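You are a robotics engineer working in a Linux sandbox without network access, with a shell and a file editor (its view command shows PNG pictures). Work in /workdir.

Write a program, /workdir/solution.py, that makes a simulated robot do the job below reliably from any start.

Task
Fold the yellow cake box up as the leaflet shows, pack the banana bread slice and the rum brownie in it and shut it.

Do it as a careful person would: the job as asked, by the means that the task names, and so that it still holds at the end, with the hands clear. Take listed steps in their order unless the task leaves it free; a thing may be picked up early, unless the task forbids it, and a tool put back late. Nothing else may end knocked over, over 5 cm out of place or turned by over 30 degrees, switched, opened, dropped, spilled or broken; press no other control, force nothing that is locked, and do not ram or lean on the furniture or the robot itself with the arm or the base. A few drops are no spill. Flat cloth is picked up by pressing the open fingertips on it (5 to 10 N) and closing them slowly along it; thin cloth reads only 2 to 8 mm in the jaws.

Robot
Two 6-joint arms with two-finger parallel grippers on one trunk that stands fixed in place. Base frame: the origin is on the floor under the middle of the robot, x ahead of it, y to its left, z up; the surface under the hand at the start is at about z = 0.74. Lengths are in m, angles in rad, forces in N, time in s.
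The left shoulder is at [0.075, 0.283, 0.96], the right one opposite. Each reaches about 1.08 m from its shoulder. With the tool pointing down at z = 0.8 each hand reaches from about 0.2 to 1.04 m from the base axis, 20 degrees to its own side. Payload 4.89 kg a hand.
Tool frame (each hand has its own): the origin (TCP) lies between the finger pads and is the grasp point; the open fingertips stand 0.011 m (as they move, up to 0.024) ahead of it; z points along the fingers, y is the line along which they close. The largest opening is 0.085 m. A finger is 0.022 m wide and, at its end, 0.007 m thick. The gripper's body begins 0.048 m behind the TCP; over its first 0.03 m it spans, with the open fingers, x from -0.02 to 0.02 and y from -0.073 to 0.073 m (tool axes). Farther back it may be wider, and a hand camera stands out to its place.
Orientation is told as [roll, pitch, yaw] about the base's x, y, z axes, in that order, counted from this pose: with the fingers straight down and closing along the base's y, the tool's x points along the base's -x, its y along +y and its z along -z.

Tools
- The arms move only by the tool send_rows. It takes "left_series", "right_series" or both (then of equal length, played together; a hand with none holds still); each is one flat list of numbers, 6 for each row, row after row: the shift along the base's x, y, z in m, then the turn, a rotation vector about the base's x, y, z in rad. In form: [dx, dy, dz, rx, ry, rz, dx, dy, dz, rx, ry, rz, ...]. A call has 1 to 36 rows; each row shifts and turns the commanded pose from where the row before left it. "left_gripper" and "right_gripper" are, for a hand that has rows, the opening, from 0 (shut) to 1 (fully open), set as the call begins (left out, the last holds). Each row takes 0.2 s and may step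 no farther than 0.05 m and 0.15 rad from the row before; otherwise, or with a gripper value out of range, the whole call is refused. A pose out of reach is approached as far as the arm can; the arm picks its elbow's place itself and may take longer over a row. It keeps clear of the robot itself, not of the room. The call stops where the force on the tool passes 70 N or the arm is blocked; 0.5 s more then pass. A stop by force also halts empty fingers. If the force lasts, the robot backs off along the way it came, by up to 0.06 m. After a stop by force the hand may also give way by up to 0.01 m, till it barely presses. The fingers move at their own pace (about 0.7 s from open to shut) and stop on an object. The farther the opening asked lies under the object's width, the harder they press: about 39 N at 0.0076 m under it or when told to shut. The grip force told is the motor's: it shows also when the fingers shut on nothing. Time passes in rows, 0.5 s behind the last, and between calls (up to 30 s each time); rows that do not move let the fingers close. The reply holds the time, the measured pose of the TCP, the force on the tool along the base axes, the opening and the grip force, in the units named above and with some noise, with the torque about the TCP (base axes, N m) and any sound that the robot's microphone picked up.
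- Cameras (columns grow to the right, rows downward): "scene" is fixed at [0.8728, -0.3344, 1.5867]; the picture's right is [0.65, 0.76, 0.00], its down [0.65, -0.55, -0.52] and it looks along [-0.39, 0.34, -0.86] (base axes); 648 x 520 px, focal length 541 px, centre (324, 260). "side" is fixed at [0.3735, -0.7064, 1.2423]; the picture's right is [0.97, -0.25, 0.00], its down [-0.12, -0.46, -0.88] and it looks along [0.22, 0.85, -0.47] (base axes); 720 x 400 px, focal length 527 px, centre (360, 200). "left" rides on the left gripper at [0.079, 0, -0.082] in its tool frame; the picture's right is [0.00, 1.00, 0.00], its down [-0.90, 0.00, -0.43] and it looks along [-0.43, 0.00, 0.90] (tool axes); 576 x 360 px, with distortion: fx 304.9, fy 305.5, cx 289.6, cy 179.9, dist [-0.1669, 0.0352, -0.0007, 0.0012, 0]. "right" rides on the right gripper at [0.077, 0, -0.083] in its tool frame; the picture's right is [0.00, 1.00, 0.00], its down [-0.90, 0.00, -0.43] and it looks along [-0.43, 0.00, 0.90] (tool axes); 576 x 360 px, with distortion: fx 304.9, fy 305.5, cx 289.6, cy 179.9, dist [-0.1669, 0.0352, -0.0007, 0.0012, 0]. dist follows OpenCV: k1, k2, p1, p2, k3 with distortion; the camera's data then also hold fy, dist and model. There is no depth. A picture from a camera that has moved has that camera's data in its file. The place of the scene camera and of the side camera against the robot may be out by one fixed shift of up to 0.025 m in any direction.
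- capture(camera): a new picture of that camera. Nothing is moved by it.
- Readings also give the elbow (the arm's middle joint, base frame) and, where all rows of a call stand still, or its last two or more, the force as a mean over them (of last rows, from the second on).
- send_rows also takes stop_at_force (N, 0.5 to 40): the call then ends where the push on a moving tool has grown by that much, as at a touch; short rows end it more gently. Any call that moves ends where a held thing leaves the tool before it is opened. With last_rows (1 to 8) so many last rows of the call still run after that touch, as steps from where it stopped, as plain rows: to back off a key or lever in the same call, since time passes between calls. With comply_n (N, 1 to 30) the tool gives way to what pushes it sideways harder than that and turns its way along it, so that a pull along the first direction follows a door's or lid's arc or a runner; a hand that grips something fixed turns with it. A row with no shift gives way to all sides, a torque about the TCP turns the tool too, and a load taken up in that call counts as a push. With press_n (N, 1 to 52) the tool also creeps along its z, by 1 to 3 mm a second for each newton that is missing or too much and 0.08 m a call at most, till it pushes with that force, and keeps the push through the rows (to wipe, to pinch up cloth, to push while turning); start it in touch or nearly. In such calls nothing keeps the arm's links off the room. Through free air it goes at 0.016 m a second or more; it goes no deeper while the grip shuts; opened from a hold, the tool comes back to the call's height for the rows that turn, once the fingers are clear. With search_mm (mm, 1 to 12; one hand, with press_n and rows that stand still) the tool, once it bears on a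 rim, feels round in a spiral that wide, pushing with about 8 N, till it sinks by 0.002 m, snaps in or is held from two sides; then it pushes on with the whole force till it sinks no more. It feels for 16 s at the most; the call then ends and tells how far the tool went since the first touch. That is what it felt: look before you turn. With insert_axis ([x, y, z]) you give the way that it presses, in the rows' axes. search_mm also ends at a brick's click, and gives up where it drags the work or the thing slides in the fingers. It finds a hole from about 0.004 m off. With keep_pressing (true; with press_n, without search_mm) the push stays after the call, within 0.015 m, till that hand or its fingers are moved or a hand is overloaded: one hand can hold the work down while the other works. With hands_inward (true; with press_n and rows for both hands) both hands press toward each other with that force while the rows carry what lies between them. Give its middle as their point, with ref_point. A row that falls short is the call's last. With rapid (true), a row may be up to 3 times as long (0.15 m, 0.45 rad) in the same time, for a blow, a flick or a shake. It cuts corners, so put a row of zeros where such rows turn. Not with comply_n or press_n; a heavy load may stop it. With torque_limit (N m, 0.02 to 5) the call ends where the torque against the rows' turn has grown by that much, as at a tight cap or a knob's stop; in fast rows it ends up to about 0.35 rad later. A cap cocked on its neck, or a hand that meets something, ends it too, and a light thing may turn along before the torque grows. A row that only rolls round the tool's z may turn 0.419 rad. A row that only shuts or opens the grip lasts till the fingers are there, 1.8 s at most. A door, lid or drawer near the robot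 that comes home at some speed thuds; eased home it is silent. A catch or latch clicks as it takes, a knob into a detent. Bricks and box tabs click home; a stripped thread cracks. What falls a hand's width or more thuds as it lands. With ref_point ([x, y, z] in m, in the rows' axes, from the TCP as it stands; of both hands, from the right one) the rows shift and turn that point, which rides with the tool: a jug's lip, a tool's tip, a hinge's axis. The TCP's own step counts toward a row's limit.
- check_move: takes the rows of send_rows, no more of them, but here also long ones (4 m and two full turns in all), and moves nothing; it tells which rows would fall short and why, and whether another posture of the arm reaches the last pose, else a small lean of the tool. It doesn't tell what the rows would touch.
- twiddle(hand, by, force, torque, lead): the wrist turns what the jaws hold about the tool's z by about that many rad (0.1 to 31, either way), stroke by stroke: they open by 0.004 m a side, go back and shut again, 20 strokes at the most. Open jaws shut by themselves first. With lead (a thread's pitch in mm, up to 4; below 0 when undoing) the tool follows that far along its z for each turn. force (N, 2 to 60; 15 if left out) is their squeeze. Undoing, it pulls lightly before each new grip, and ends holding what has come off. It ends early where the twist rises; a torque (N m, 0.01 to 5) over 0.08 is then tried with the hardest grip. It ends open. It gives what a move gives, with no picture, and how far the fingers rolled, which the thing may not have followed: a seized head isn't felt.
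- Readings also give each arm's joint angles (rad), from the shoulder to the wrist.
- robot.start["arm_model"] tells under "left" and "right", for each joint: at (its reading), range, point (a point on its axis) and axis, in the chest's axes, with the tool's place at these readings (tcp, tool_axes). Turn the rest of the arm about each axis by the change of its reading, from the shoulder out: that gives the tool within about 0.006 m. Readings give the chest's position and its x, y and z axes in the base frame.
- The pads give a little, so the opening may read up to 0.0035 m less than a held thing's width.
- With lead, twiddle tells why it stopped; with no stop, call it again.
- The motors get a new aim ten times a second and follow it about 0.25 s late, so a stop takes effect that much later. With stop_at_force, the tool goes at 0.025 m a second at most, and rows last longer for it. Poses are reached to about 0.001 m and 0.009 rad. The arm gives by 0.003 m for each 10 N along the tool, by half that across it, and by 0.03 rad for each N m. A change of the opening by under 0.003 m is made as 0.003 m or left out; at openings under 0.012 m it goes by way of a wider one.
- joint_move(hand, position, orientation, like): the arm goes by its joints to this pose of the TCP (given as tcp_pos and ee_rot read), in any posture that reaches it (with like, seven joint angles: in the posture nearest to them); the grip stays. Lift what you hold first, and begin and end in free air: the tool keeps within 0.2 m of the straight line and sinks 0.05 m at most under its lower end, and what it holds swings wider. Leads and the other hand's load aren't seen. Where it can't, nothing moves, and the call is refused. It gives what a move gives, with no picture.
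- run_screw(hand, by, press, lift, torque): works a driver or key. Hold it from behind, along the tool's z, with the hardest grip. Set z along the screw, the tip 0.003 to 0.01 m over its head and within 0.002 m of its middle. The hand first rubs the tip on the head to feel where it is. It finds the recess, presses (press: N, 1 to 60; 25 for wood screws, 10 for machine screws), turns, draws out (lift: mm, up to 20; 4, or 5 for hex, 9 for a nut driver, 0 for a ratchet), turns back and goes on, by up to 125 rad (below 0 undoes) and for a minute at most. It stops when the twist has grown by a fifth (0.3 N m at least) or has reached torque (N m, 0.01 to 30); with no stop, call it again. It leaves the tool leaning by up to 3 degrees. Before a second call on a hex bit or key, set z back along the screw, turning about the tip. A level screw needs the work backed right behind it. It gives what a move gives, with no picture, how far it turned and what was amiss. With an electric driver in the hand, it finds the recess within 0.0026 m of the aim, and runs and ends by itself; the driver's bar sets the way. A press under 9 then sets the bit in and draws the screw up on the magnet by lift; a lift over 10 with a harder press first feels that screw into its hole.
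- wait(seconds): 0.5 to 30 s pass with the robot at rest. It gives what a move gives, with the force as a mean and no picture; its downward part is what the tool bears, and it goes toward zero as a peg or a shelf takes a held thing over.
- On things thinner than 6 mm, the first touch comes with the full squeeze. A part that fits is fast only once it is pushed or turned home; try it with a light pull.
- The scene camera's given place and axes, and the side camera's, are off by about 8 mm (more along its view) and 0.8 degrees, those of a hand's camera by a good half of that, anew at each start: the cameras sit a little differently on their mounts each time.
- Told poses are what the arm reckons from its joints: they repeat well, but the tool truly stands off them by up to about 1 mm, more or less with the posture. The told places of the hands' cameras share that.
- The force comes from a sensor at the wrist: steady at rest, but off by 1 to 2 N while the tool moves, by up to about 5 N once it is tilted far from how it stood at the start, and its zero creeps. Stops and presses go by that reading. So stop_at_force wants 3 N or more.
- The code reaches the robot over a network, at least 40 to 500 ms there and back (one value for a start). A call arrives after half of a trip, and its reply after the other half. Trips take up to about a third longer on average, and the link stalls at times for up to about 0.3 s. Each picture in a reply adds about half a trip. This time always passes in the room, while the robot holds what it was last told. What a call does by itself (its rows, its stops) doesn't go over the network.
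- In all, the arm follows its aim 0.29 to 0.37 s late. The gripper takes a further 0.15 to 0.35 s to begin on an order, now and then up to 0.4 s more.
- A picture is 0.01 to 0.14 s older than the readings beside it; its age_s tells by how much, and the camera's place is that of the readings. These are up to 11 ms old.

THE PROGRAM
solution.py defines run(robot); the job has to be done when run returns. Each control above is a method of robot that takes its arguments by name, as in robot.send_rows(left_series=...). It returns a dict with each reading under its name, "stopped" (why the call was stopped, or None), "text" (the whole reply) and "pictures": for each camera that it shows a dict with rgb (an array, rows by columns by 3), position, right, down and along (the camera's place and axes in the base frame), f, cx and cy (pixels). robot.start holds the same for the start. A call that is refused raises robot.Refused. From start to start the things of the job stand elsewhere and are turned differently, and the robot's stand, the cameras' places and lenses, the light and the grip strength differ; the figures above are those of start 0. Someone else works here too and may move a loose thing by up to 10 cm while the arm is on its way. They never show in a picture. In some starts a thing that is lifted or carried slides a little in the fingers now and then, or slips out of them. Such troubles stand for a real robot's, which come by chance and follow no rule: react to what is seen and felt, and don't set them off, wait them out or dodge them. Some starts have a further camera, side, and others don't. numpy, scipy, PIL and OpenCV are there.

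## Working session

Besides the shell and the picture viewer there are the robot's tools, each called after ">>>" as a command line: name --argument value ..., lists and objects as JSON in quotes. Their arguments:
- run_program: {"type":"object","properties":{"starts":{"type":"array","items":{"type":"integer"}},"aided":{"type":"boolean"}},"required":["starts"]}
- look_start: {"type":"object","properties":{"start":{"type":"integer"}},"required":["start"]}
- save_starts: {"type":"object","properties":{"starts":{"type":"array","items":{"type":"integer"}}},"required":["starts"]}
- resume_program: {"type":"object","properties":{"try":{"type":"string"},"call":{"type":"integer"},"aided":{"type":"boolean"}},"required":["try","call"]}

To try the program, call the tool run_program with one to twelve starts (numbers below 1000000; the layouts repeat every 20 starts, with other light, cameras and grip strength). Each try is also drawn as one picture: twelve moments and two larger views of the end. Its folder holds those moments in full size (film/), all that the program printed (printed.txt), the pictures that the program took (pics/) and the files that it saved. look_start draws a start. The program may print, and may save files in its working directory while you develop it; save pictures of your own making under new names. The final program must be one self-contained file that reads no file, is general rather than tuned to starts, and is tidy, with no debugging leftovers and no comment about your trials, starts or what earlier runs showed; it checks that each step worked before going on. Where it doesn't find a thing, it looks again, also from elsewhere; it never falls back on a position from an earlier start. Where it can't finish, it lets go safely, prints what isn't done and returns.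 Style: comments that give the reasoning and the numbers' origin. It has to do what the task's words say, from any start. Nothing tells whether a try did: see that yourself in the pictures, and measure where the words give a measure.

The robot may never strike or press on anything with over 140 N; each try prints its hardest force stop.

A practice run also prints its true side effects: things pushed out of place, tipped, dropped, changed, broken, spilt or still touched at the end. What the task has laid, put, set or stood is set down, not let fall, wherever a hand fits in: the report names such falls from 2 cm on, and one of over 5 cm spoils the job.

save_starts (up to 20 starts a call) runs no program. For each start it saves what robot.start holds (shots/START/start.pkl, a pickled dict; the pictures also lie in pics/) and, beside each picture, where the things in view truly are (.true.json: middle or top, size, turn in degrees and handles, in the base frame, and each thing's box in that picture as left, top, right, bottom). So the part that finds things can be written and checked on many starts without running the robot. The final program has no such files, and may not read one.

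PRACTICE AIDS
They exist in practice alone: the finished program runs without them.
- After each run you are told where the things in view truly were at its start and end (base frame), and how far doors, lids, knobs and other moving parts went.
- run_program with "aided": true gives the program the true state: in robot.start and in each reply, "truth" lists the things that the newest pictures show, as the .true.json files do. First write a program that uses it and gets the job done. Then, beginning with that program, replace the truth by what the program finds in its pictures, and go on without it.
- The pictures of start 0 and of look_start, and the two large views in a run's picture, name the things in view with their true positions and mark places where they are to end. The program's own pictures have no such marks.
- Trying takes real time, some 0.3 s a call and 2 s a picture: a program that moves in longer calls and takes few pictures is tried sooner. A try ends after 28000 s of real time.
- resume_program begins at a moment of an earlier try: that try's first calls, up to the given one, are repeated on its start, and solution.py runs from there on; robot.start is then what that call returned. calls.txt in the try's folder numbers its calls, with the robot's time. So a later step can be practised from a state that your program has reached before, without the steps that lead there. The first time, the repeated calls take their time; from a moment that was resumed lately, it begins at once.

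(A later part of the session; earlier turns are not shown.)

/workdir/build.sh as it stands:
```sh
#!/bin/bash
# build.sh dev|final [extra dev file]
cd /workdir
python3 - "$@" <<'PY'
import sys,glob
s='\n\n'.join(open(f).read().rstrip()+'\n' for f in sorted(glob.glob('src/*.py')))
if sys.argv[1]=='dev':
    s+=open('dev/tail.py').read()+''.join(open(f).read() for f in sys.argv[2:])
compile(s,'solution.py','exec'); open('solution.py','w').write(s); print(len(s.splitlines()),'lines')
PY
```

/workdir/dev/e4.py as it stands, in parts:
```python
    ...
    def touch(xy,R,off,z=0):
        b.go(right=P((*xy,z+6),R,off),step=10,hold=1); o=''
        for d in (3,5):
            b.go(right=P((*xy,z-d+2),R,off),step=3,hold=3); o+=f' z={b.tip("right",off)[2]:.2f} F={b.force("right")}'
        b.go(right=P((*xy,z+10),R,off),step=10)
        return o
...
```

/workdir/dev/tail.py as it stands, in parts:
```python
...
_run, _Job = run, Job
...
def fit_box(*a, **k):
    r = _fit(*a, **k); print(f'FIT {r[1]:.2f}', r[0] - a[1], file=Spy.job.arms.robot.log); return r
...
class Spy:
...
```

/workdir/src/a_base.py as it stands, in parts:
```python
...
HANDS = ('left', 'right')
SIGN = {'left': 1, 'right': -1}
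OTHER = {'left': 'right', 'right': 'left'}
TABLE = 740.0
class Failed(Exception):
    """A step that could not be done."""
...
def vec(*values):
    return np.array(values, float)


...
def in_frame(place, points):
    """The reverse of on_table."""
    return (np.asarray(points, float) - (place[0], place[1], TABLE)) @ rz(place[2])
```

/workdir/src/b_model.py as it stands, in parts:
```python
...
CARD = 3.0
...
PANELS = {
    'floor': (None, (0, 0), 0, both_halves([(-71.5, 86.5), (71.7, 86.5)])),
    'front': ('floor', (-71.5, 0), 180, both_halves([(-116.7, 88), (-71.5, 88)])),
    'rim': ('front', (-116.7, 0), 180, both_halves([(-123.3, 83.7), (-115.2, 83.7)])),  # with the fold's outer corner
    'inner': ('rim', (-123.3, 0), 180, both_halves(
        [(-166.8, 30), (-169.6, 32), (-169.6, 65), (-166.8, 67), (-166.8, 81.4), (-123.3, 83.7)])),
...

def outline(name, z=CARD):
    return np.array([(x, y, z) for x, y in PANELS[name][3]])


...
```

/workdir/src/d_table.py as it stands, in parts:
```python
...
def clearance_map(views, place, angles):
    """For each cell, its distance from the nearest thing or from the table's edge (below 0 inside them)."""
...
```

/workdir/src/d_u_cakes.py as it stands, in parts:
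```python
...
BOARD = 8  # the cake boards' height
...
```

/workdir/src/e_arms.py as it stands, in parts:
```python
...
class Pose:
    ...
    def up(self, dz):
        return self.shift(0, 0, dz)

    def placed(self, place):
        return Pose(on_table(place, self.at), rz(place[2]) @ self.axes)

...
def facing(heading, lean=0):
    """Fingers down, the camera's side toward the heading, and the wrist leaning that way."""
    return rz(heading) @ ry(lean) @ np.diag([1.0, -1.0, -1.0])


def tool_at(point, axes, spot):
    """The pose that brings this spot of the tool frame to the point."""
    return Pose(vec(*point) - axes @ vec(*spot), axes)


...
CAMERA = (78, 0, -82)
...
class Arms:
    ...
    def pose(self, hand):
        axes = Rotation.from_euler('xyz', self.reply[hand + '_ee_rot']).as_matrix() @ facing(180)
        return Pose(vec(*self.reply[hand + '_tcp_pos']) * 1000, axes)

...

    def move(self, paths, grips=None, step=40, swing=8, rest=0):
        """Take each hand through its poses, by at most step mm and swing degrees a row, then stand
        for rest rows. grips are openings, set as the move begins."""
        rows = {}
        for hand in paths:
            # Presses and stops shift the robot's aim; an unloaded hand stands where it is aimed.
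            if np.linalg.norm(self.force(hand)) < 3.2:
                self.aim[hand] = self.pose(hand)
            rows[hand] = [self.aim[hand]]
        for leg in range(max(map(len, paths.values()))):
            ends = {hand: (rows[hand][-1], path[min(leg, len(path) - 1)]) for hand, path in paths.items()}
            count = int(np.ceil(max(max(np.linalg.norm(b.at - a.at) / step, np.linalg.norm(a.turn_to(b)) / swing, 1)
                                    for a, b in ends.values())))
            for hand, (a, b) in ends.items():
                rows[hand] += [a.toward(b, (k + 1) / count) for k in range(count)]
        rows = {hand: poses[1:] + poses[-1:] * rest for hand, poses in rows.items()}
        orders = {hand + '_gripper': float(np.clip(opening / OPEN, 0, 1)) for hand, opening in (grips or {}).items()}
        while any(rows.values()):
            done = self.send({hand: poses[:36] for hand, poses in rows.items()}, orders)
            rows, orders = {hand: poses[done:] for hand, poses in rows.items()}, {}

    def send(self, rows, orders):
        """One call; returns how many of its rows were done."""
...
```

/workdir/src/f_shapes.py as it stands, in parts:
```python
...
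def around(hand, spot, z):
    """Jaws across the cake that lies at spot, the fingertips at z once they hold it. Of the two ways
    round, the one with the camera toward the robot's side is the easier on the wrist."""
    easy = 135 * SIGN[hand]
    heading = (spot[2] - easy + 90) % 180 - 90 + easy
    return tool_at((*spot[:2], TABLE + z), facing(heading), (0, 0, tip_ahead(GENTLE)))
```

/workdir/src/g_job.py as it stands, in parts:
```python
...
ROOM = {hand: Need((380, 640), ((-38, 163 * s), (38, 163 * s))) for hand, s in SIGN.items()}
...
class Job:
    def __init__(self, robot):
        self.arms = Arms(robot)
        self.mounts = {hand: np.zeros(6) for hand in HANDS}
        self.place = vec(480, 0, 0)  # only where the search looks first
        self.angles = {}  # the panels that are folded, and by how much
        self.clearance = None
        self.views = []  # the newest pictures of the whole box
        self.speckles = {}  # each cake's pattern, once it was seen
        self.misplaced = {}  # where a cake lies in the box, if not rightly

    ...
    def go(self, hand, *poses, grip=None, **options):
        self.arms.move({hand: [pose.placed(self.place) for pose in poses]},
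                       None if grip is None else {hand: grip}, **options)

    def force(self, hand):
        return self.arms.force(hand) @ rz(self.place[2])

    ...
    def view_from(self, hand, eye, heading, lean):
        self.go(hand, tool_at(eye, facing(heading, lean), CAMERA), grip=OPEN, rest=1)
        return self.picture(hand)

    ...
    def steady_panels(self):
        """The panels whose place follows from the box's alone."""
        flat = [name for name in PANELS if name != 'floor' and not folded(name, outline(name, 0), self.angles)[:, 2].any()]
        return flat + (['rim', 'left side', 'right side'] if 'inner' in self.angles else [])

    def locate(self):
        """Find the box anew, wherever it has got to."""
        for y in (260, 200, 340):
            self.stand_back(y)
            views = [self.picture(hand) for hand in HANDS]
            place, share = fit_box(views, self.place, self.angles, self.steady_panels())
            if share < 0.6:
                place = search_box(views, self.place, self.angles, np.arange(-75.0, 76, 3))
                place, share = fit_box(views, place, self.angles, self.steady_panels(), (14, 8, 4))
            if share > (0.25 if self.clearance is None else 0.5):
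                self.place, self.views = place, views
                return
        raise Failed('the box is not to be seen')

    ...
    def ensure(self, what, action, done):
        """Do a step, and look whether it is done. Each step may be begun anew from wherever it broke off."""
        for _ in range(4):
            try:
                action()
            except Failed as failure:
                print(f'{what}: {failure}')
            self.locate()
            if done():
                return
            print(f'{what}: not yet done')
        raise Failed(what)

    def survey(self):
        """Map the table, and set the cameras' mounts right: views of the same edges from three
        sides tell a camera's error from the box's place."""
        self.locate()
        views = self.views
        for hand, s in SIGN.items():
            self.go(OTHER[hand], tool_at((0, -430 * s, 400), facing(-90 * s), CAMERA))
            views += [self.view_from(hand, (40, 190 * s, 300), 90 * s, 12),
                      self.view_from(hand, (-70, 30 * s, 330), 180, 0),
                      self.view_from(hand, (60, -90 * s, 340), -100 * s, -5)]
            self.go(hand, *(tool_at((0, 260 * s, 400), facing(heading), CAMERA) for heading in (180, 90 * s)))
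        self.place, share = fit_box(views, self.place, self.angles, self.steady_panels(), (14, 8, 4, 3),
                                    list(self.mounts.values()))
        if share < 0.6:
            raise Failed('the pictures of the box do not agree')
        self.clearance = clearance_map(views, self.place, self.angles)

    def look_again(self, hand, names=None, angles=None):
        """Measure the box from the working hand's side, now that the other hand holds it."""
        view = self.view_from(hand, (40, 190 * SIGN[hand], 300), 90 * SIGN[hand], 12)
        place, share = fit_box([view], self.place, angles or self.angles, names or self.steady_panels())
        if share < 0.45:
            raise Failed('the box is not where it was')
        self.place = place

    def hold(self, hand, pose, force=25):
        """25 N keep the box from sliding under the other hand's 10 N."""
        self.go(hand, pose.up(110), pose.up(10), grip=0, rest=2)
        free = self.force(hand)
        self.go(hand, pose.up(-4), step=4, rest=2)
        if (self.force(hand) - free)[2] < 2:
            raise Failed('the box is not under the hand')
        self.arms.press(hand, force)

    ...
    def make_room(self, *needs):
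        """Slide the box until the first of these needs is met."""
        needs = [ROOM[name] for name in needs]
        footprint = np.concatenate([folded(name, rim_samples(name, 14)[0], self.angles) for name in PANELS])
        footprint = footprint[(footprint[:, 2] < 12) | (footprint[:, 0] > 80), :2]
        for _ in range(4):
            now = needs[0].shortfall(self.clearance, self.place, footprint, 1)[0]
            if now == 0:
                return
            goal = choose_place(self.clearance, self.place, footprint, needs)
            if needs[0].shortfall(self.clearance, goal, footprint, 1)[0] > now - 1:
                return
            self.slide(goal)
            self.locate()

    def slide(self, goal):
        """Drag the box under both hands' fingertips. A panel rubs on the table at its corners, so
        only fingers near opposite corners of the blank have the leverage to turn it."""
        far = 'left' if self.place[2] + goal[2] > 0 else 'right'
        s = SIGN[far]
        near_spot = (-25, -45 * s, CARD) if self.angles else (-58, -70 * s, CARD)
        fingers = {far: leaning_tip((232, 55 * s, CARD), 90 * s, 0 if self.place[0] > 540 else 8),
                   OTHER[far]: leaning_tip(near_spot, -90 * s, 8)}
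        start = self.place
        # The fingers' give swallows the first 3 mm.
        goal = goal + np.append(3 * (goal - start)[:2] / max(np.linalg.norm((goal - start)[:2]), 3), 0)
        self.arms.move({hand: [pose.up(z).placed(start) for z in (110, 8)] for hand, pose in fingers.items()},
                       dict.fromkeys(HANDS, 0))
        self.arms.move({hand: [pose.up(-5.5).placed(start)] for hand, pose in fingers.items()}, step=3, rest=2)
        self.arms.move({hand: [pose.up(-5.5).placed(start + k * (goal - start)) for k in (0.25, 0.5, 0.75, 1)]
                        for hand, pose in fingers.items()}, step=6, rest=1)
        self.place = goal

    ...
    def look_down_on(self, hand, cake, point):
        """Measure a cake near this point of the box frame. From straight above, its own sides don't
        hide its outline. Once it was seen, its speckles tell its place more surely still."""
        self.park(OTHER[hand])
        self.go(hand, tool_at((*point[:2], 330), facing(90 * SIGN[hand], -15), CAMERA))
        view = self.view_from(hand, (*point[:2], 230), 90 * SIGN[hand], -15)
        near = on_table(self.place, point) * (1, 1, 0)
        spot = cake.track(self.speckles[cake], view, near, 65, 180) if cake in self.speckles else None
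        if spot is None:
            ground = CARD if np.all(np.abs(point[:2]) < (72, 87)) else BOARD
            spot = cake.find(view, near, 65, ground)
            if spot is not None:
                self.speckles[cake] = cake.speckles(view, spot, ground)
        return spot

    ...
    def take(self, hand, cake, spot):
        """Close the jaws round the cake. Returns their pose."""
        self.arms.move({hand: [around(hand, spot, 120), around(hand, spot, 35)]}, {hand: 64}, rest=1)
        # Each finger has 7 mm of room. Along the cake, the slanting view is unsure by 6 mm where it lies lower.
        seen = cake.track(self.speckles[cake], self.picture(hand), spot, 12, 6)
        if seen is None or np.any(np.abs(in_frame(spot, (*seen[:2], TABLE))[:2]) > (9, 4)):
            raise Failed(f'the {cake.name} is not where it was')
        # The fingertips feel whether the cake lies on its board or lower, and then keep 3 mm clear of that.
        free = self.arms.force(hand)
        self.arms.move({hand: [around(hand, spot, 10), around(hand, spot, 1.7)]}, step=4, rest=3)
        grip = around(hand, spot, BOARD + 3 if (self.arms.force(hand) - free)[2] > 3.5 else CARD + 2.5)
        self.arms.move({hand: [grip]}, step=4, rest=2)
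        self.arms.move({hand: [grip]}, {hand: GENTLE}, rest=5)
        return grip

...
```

```bash
cd /workdir && python3 - <<'E'
p='src/e_arms.py'; s=open(p).read()
s=s.replace('''    def move(self, paths, grips=None, step=40, swing=8, rest=0):
        """Take each hand through its poses, by at most step mm and swing degrees a row, then stand
        for rest rows. grips are openings, set as the move begins."""''','''    def move(self, paths, grips=None, step=40, swing=8, rest=0, wary=False):
        """Take each hand through its poses, by at most step mm and swing degrees a row, then stand
        for rest rows. grips are openings, set as the move begins. A wary move is slow and fails at a touch."""''')
s=s.replace('''        while any(rows.values()):
            done = self.send({hand: poses[:36] for hand, poses in rows.items()}, orders)
''','''        guard = {'stop_at_force': 7} if wary else {}
        while any(rows.values()):
            done = self.send({hand: poses[:36] for hand, poses in rows.items()}, {**orders, **guard})
''')
open(p,'w').write(s)
p='src/g_job.py'; s=open(p).read()
s=s.replace('''        self.go(hand, pose.up(110), pose.up(10), grip=0, rest=2)
        free = self.force(hand)
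''','''        self.go(hand, pose.up(110), pose.up(60), grip=0, rest=2)
        self.go(hand, pose.up(10), step=5, rest=2, wary=True)
        free = self.force(hand)
''')
s=s.replace('''        self.arms.move({hand: [pose.up(z).placed(start) for z in (110, 8)] for hand, pose in fingers.items()},
                       dict.fromkeys(HANDS, 0))
''','''        self.arms.move({hand: [pose.up(z).placed(start) for z in (110, 60)] for hand, pose in fingers.items()},
                       dict.fromkeys(HANDS, 0), rest=2)
        self.arms.move({hand: [pose.up(8).placed(start)] for hand, pose in fingers.items()}, step=5, wary=True)
''')
s=s.replace('''        self.arms.move({hand: [around(hand, spot, 120), around(hand, spot, 35)]}, {hand: 64}, rest=1)
''','''        self.arms.move({hand: [around(hand, spot, 120), around(hand, spot, 60)]}, {hand: 64}, rest=1)
        self.arms.move({hand: [around(hand, spot, 35)]}, step=5, rest=1, wary=True)
''')
s=s.replace('''        # The fingertips feel whether the cake lies on its board or lower, and then keep 3 mm clear of that.
        free = self.arms.force(hand)
        self.arms.move({hand: [around(hand, spot, 10), around(hand, spot, 1.7)]}, step=4, rest=3)
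        grip = around(hand, spot, BOARD + 3 if (self.arms.force(hand) - free)[2] > 3.5 else CARD + 2.5)
''','''        self.arms.move({hand: [around(hand, spot, 10)]}, step=5, rest=3, wary=True)
        # The fingertips, 3 mm higher while they are this far open, feel whether the cake lies on its board.
        ground, free = CARD, self.arms.force(hand)
        if not in_tray(in_frame(self.place, (*spot[:2], TABLE))):
            self.arms.move({hand: [around(hand, spot, -0.7)]}, step=4, rest=3)
            ground = BOARD if (self.arms.force(hand) - free)[2] > 3 else 0
        grip = around(hand, spot, ground + 3)
''')
s=s.replace("ground = CARD if np.all(np.abs(point[:2]) < (72, 87)) else BOARD","ground = CARD if in_tray(point) else BOARD")
a=s.index("    def survey(self):"); b=s.index("    def look_again(")
s=s[:a]+'''    def survey(self):
        """Map the table. While the blank is flat, also set the cameras' mounts right: views of the
        same edges from three sides tell a camera's error from the box's place."""
        mounts = [] if self.angles else list(self.mounts.values())
        for _ in range(3):
            for mount in mounts:
                mount[:] = 0
            self.locate(0.25 if mounts else 0.5)
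            views = list(self.views)
            for hand, s in SIGN.items():
                self.go(OTHER[hand], tool_at((0, -430 * s, 400), facing(-90 * s), CAMERA))
                views += [self.view_from(hand, (40, 190 * s, 300), 90 * s, 12),
                          self.view_from(hand, (-70, 30 * s, 330), 180, 0),
                          self.view_from(hand, (60, -90 * s, 340), -100 * s, -5)]
                self.go(hand, *(tool_at((0, 260 * s, 400), facing(heading), CAMERA) for heading in (180, 90 * s)))
            place, share = fit_box(views, self.place, self.angles, self.steady_panels(), (14, 8, 4, 3), mounts)
            if share > (0.75 if mounts else 0.5):
                self.place, self.clearance = place, clearance_map(views, place, self.angles)
                return
        raise Failed('the pictures of the box do not agree')

'''+s[b:]
s=s.replace('''    def locate(self):
        """Find the box anew, wherever it has got to."""''','''    def locate(self, least=0.5):
        """Find the box anew, wherever it has got to; at least that share of its edges has to fit."""''')
s=s.replace("if share > (0.25 if self.clearance is None else 0.5):","if share > least:")
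s=s.replace('''        needs = [ROOM[name] for name in needs]
''','''        if self.clearance is None:
            self.survey()
        needs = [ROOM[name] for name in needs]
''')
s=s.replace('''            print(f'{what}: not yet done')
''','''            print(f'{what}: not yet done')
            self.clearance = None  # something may have been moved into the way
''')
s=s.replace("        self.clearance = None\n        self.views","        self.clearance = None  # the map of the free table\n        self.views")
open(p,'w').write(s)
p='src/b_model.py'; s=open(p).read()
s=s.replace('''def outline(name, z=CARD):''','''def in_tray(point):
    return np.all(np.abs(point[:2]) < PANELS['floor'][3][1])


def outline(name, z=CARD):''')
open(p,'w').write(s)
E
./build.sh dev; grep -n "job.survey" src/g_job.py; sed -n '/def hold_lid/,/def look_at_lid/p' src/g_job.py
```

```text
1306 lines
472:        job.survey()
    def hold_lid(self, hand, x, y):
        """Press the lid down to the table; the tray rocks up meanwhile."""
        def on_lid(angle):
            return leaning_tip(folded('lid', (x, y, CARD), {'back': angle}), 90 * SIGN[hand], 20)

        self.go(hand, on_lid(40).up(70), on_lid(40), grip=0)
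        self.go(hand, *(on_lid(angle) for angle in (30, 20, 10, 5)), step=8)
        self.go(hand, on_lid(0).up(-1), step=4)
        self.arms.press(hand, 25)

    def look_at_lid(self, hand):
```

```bash
cd /workdir && cat > dev/stress.py <<'E'
_ensure = _Job.ensure
def ensure(self, what, action, done):
    rng = Spy.rng = getattr(Spy, 'rng', None) or np.random.default_rng(int(abs(self.place[0]) * 10))
    first = [True]; room = self.make_room
    def shove():
        a = rng.uniform(0, 6.28); d = rng.uniform(25, 100); off = vec(d * np.cos(a), d * np.sin(a), rng.uniform(-12, 12))
        self.place = self.place + off; print('SHOVE', what, off, file=self.arms.robot.log)
    def wrap(name):
        f = getattr(_Job, name)
        def g(*a, **k):
            if first[0]: first[0] = False; shove()
            return f(self, *a, **k)
        setattr(self, name, g)
    for n in ('hold', 'hold_lid', 'take'): wrap(n)
    _ensure(self, what, action, done)
_Job.ensure = ensure
SAVE = False
E
./build.sh dev dev/stress.py
```

```text
1323 lines
```

>>> run_program --starts '[33,36]' --aided true

```text
start 33: the program ran to its end; ended at 1154 s after 487 calls; force stops 0; side effects: none; picture: runs/064_start33/film.png
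truly, at the start (base frame, m): yellow cake box middle [0.496, -0.035, 0.741], turned -59.0 degrees; banana bread slice middle [0.504, 0.252, 0.757], turned 34.0 degrees; yellow cake box inside top [0.497, -0.034, 0.743], turned -59.0 degrees; rum brownie middle [0.509, -0.276, 0.758], turned -83.0 degrees; green cake board middle [0.504, 0.252, 0.744], turned 38.0 degrees; yellow cake box left back ear middle [0.519, 0.106, 0.741], turned to 0.0 degrees (shut 90.0, open 0.0); yellow cake box left lid wing middle [0.603, 0.146, 0.741], turned to 0.0 degrees (shut 90.0, open 0.0); white cake board middle [0.509, -0.276, 0.744], turned -87.0 degrees; yellow cake box left side middle [0.439, 0.058, 0.741], turned to 0.0 degrees (shut 90.0, open 0.0); yellow cake box right front ear middle [0.47, -0.179, 0.741], turned to -0.0 degrees (shut 90.0, open 0.0); yellow cake box right side middle [0.553, -0.128, 0.741], turned to 0.0 degrees (shut 90.0, open 0.0); yellow cake box lid middle [0.652, 0.06, 0.741], turned to 0.0 degrees (shut 90.0, open 0.0); yellow cake box back wall middle [0.576, 0.014, 0.741], turned to -0.0 degrees (shut 90.0, open 0.0); yellow cake box lid flap middle [0.724, 0.105, 0.741], turned to 0.0 degrees (shut 90.0, open 0.0); yellow cake box front wall middle [0.415, -0.085, 0.741], turned to -0.0 degrees (shut 90.0, open 0.0); yellow cake box wall top middle [0.393, -0.098, 0.741], turned to -0.0 degrees (shut 90.0, open 0.0)
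truly, at the end (base frame, m): yellow cake box middle [0.422, -0.034, 0.741], turned -93.0 degrees; banana bread slice middle [0.504, 0.252, 0.757], turned 34.0 degrees; yellow cake box inside top [0.424, -0.034, 0.743], turned -93.0 degrees; rum brownie middle [0.509, -0.276, 0.758], turned -83.0 degrees; yellow cake box left side middle [0.426, 0.052, 0.764], turned to 89.1 degrees (shut 90.0, open 0.0); yellow cake box right side middle [0.418, -0.121, 0.764], turned to 89.1 degrees (shut 90.0, open 0.0); yellow cake box left back ear middle [0.492, 0.024, 0.764], turned to 93.6 degrees (shut 90.0, open 0.0); yellow cake box right back ear middle [0.489, -0.099, 0.764], turned to 84.8 degrees (shut 90.0, open 0.0); white cake board middle [0.509, -0.276, 0.744], turned -87.0 degrees; yellow cake box right lid wing middle [0.596, -0.122, 0.784], turned to 99.3 degrees (shut 90.0, open 0.0); yellow cake box left front ear middle [0.357, 0.027, 0.764], turned to 89.6 degrees (shut 90.0, open 0.0); yellow cake box right front ear middle [0.351, -0.089, 0.764], turned to 89.6 degrees (shut 90.0, open 0.0); green cake board middle [0.504, 0.252, 0.744], turned 38.0 degrees; yellow cake box left lid wing middle [0.609, 0.055, 0.768], turned to 0.4 degrees (shut 90.0, open 0.0); yellow cake box wall top middle [0.354, -0.031, 0.787], turned to 88.0 degrees (shut 90.0, open 0.0); yellow cake box inner wall middle [0.357, -0.031, 0.765], turned to 91.1 degrees (shut 90.0, open 0.0)
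truly, parts that move: yellow cake box left back ear turns from 90 (shut) to 0 (open) degrees: 0 at the start, -11.1 to 157.1 on the way, 93.6 at the end; yellow cake box left lid wing turns from 90 (shut) to 0 (open) degrees: 0 at the start, 0 to 0.4 on the way, 0.4 at the end; yellow cake box left side turns from 90 (shut) to 0 (open) degrees: 0 at the start, 0 to 139.7 on the way, 89.1 at the end; yellow cake box right front ear turns from 90 (shut) to 0 (open) degrees: -0 at the start, -11.4 to 154.8 on the way, 89.6 at the end; yellow cake box right side turns from 90 (shut) to 0 (open) degrees: 0 at the start, 0 to 139.8 on the way, 89.1 at the end; yellow cake box lid turns from 90 (shut) to 0 (open) degrees: 0 at the start, -0.1 to 31.3 on the way, 9.3 at the end; yellow cake box back wall turns from 90 (shut) to 0 (open) degrees: -0 at the start, -0.1 to 34.8 on the way, 7.7 at the end; yellow cake box lid flap turns from 90 (shut) to 0 (open) degrees: 0 at the start, 0 to 2.6 on the way, 1.3 at the end
fold the right side: the box is not where it was
fold the right side: not yet done
fold the left side: the box is not where it was
fold the left side: not yet done
fold the left ears: the box is not where it was
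fold the left ears: not yet done
raise the front wall: the box is not where it was
raise the front wall: not yet done
fold the back wall: the box is not under the hand
fold the back wall: not yet done
fold the flap: the box is not where it was
fold the right wing: the box is not where it was
fold the right wing: not yet done
fold the left wing: the box is not where it was
fold the left wing: not yet done
fold the left wing: the box is not where it was
fold the left wing: not yet done
fold the left wing: the box is not where it was
fold the left wing: not yet done
fold the left wing: the box is not where it was
fold the left wing: not yet done
Giving up: fold the left wing. Not done: fold the left wing, raise the lid, pack the banana bread slice, pack the rum brownie, shut the lid
487 calls BW=8 FW=89 IW=91 LBE=94 LF=2 LFE=90 LS=89 Ld=9 RBE=85 RFE=89 RLW=99 RS=89 WT=88

start 36: the program ran to its end; ended at 1274 s after 598 calls; force stops 0; side effects: none; picture: runs/064_start36/film.png
truly, at the start (base frame, m): yellow cake box middle [0.43, 0.012, 0.741], turned -85.0 degrees; banana bread slice middle [0.487, 0.24, 0.757], turned -15.0 degrees; yellow cake box inside top [0.432, 0.012, 0.743], turned -85.0 degrees; rum brownie middle [0.452, -0.209, 0.758], turned -7.0 degrees; white cake board middle [0.452, -0.209, 0.744], turned -11.0 degrees; yellow cake box right back ear middle [0.533, -0.088, 0.741], turned to 0.0 degrees (shut 90.0, open 0.0); yellow cake box right lid wing middle [0.624, -0.07, 0.741], turned to 0.0 degrees (shut 90.0, open 0.0); yellow cake box right side middle [0.44, -0.097, 0.741], turned to 0.0 degrees (shut 90.0, open 0.0); green cake board middle [0.487, 0.24, 0.744], turned -11.0 degrees; yellow cake box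 left lid wing middle [0.607, 0.127, 0.741], turned to 0.0 degrees (shut 90.0, open 0.0); yellow cake box back wall middle [0.524, 0.02, 0.741], turned to -0.0 degrees (shut 90.0, open 0.0); yellow cake box lid middle [0.613, 0.028, 0.741], turned to 0.0 degrees (shut 90.0, open 0.0); yellow cake box right front ear middle [0.344, -0.105, 0.741], turned to -0.0 degrees (shut 90.0, open 0.0); yellow cake box left back ear middle [0.514, 0.129, 0.741], turned to 0.0 degrees (shut 90.0, open 0.0); yellow cake box lid flap middle [0.697, 0.035, 0.741], turned to 0.0 degrees (shut 90.0, open 0.0); box leaflet middle [0.815, 0.04, 0.873], turned -81.0 degrees
truly, at the end (base frame, m): yellow cake box middle [0.392, 0.003, 0.741], turned -94.0 degrees; banana bread slice middle [0.487, 0.24, 0.757], turned -15.0 degrees; yellow cake box inside top [0.394, 0.003, 0.743], turned -94.0 degrees; rum brownie middle [0.452, -0.209, 0.758], turned -7.0 degrees; yellow cake box right side middle [0.386, -0.084, 0.764], turned to 89.1 degrees (shut 90.0, open 0.0); yellow cake box left side middle [0.398, 0.09, 0.764], turned to 89.1 degrees (shut 90.0, open 0.0); white cake board middle [0.452, -0.209, 0.744], turned -11.0 degrees; yellow cake box right back ear middle [0.454, -0.063, 0.764], turned to 94.0 degrees (shut 90.0, open 0.0); yellow cake box left back ear middle [0.462, 0.06, 0.764], turned to 94.5 degrees (shut 90.0, open 0.0); green cake board middle [0.487, 0.24, 0.744], turned -11.0 degrees; yellow cake box right lid wing middle [0.566, -0.089, 0.782], turned to 97.1 degrees (shut 90.0, open 0.0); yellow cake box right front ear middle [0.32, -0.051, 0.764], turned to 89.6 degrees (shut 90.0, open 0.0); yellow cake box left front ear middle [0.328, 0.066, 0.764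], turned to 89.6 degrees (shut 90.0, open 0.0); yellow cake box wall top middle [0.324, 0.008, 0.787], turned to 88.1 degrees (shut 90.0, open 0.0); yellow cake box left lid wing middle [0.582, 0.089, 0.766], turned to 0.2 degrees (shut 90.0, open 0.0); yellow cake box inner wall middle [0.328, 0.007, 0.765], turned to 91.0 degrees (shut 90.0, open 0.0)
truly, parts that move: yellow cake box right back ear turns from 90 (shut) to 0 (open) degrees: 0 at the start, -9.4 to 158.1 on the way, 94 at the end; yellow cake box right lid wing turns from 90 (shut) to 0 (open) degrees: 0 at the start, 0 to 162.6 on the way, 97.1 at the end; yellow cake box right side turns from 90 (shut) to 0 (open) degrees: 0 at the start, 0 to 139 on the way, 89.1 at the end; yellow cake box left lid wing turns from 90 (shut) to 0 (open) degrees: 0 at the start, 0 to 0.2 on the way, 0.2 at the end; yellow cake box back wall turns from 90 (shut) to 0 (open) degrees: -0 at the start, -0.1 to 37.5 on the way, 8.8 at the end; yellow cake box lid turns from 90 (shut) to 0 (open) degrees: 0 at the start, 0 to 21.7 on the way, 5.8 at the end; yellow cake box right front ear turns from 90 (shut) to 0 (open) degrees: -0 at the start, -9.5 to 154.3 on the way, 89.6 at the end; yellow cake box left back ear turns from 90 (shut) to 0 (open) degrees: 0 at the start, -12.3 to 158.4 on the way, 94.5 at the end
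fold the right side: the box is not where it was
fold the right side: not yet done
fold the left side: the box is not where it was
fold the left side: not yet done
fold the left ears: the box is not where it was
fold the left ears: not yet done
fold the right ears: stopped in row 6 (left hand): the force on the tool changed by as much as was asked; the commanded pose now lies on the row's line, as far along as the tool got
fold the right ears: not yet done
raise the front wall: the box is not where it was
raise the front wall: not yet done
roll the front wall: the box is not where it was
roll the front wall: not yet done
fold the back wall: the box is not under the hand
fold the back wall: not yet done
fold the flap: the box is not where it was
fold the flap: not yet done
fold the right wing: the box is not where it was
fold the right wing: not yet done
fold the right wing: the box is not where it was
fold the right wing: not yet done
fold the left wing: the box is not where it was
fold the left wing: not yet done
fold the left wing: the box is not where it was
fold the left wing: not yet done
fold the left wing: the box is not where it was
fold the left wing: not yet done
fold the left wing: the box is not where it was
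fold the left wing: not yet done
Giving up: fold the left wing. Not done: fold the left wing, raise the lid, pack the banana bread slice, pack the rum brownie, shut the lid
598 calls BW=9 FW=89 IW=91 LBE=95 LF=45 LFE=90 LS=88 Ld=5 RBE=94 RFE=90 RLW=97 RS=88 WT=88
```

```bash
cd /workdir && awk '/SHOVE fold the flap/,0' runs/064_start33/log.txt | grep -E "SHOVE|MEASURE|FIT|hold_lid|look_again.*CAP" | sed -E 's/place=//; s/fold_(flap|wing)\///' | cut -c1-150 | head -44
```

```text
SHOVE fold the flap [-39.9  18.4   6. ]
[328] g/hold_lid:1028 l(154 30 76.6) F(-1 -2 1) w0/32.9 | box=[ 40. -19.  -0.],-6,0
[329] g/hold_lid:1029 l(180 29 15.4) F(-0 -3 0) w0/32.8 | box=[ 40. -19.   0.],-6,1
[330] g/hold_lid:1030 l(180 30 7.0) F(1 -1 2) w0/30.5 | box=[ 43. -19.  22.],-6,13
[331] g/hold_lid/press:620 l(179 30 6.2) F(-5 -0 22) w0/30.8 | box=[ 43. -19.  24.],-6,14
[333] look_at_lid/look_again/view_from:799 CAP right [380.5 -18.1   3.3] | box=[ 43. -19.  24.],-6,14
FIT 0.18 [ 23.5 -59.9  15. ]
FIT 0.24 [  1.8 -13.6  -6.5]
FIT 0.78 [-5.  2. -0.]
MEASURE {'flap': 33}
SHOVE fold the right wing [-19.1 -82.8   1.4]
[338] g/hold_lid:1028 l(158 19 79.0) F(0 -2 0) w0/32.9 | box=[18. 83. -0.],-1,0
[339] g/hold_lid:1029 l(185 20 16.6) F(0 -2 0) w0/32.5 | box=[19. 83. 10.],-1,8
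[340] g/hold_lid:1030 l(185 20 6.7) F(0 -2 2) w0/31.1 | box=[22. 83. 27.],-1,17
[341] g/hold_lid/press:620 l(185 20 6.3) F(-5 1 21) w0/30.7 | box=[22. 83. 27.],-1,17
[343] look_at_lid/look_again/view_from:799 CAP right [ 401.9 -116.8   -1.7] | box=[22. 83. 27.],-1,17
FIT 0.00 [0. 0. 0.]
FIT 0.06 [  8.8 -47.9  -4. ]
FIT 0.69 [-1.8 -2.9 -0. ]
MEASURE {'right wing': 9}
FIT 0.77 [-0.3 -0.9  0. ]
FIT 0.59 [-0.1 -0.4 -0.1]
[368] g/hold_lid:1028 l(158 20 79.1) F(0 -2 1) w0/32.5 | 
[369] g/hold_lid:1029 l(185 20 17.2) F(-1 -2 1) w0/32.9 | box=[ 2.  0. 11.],0,9
[370] g/hold_lid:1030 l(185 20 6.9) F(-1 -2 3) w0/31.0 | box=[ 5.  1. 27.],0,17
[371] g/hold_lid/press:620 l(185 20 6.4) F(-6 -0 21) w0/30.9 | box=[ 5.  1. 27.],0,17
[373] look_at_lid/look_again/view_from:799 CAP right [420.8 -34.2  -3.1] | box=[ 5.  1. 27.],0,17
FIT 0.63 [-0.1  2.6 -1.2]
FIT 0.81 [ 0.7 -2.2  1.3]
MEASURE {'right wing': 109}
SHOVE fold the left wing [ 8.1 37.7  2.5]
[387] g/hold_lid:1028 r(158 -19 79.0) F(-1 1 0) w0/23.5 | box=[ -7. -38.  -0.],-3,0
[388] g/hold_lid:1029 r(184 -20 16.7) F(0 1 1) w0/23.7 | box=[ -6. -38.  12.],-3,9
[389] g/hold_lid:1030 r(185 -20 6.4) F(0 1 2) w0/30.9 | box=[ -3. -38.  26.],-3,16
[390] g/hold_lid/press:620 r(185 -20 5.7) F(-5 -0 21) w0/31.2 | box=[ -3. -38.  26.],-3,16
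[392] look_at_lid/look_again/view_from:799 CAP left [429.5   3.8  -0.5] | box=[ -3. -38.  26.],-3,16
FIT 0.00 [0. 0. 0.]
FIT 0.41 [ -6.9 -15.5  -2.4]
FIT 0.76 [1.3 1.9 0.1]
MEASURE {'left wing': 9}
FIT 0.66 [-0.2 -2.1 -0.2]
FIT 0.58 [0.2 2.1 0.1]
[417] g/hold_lid:1028 r(157 -20 80.0) F(-0 1 0) w0/32.6 | 
[418] g/hold_lid:1029 r(185 -20 16.8) F(-0 1 1) w0/32.2 | box=[ 2.  0. 10.],0,8
```

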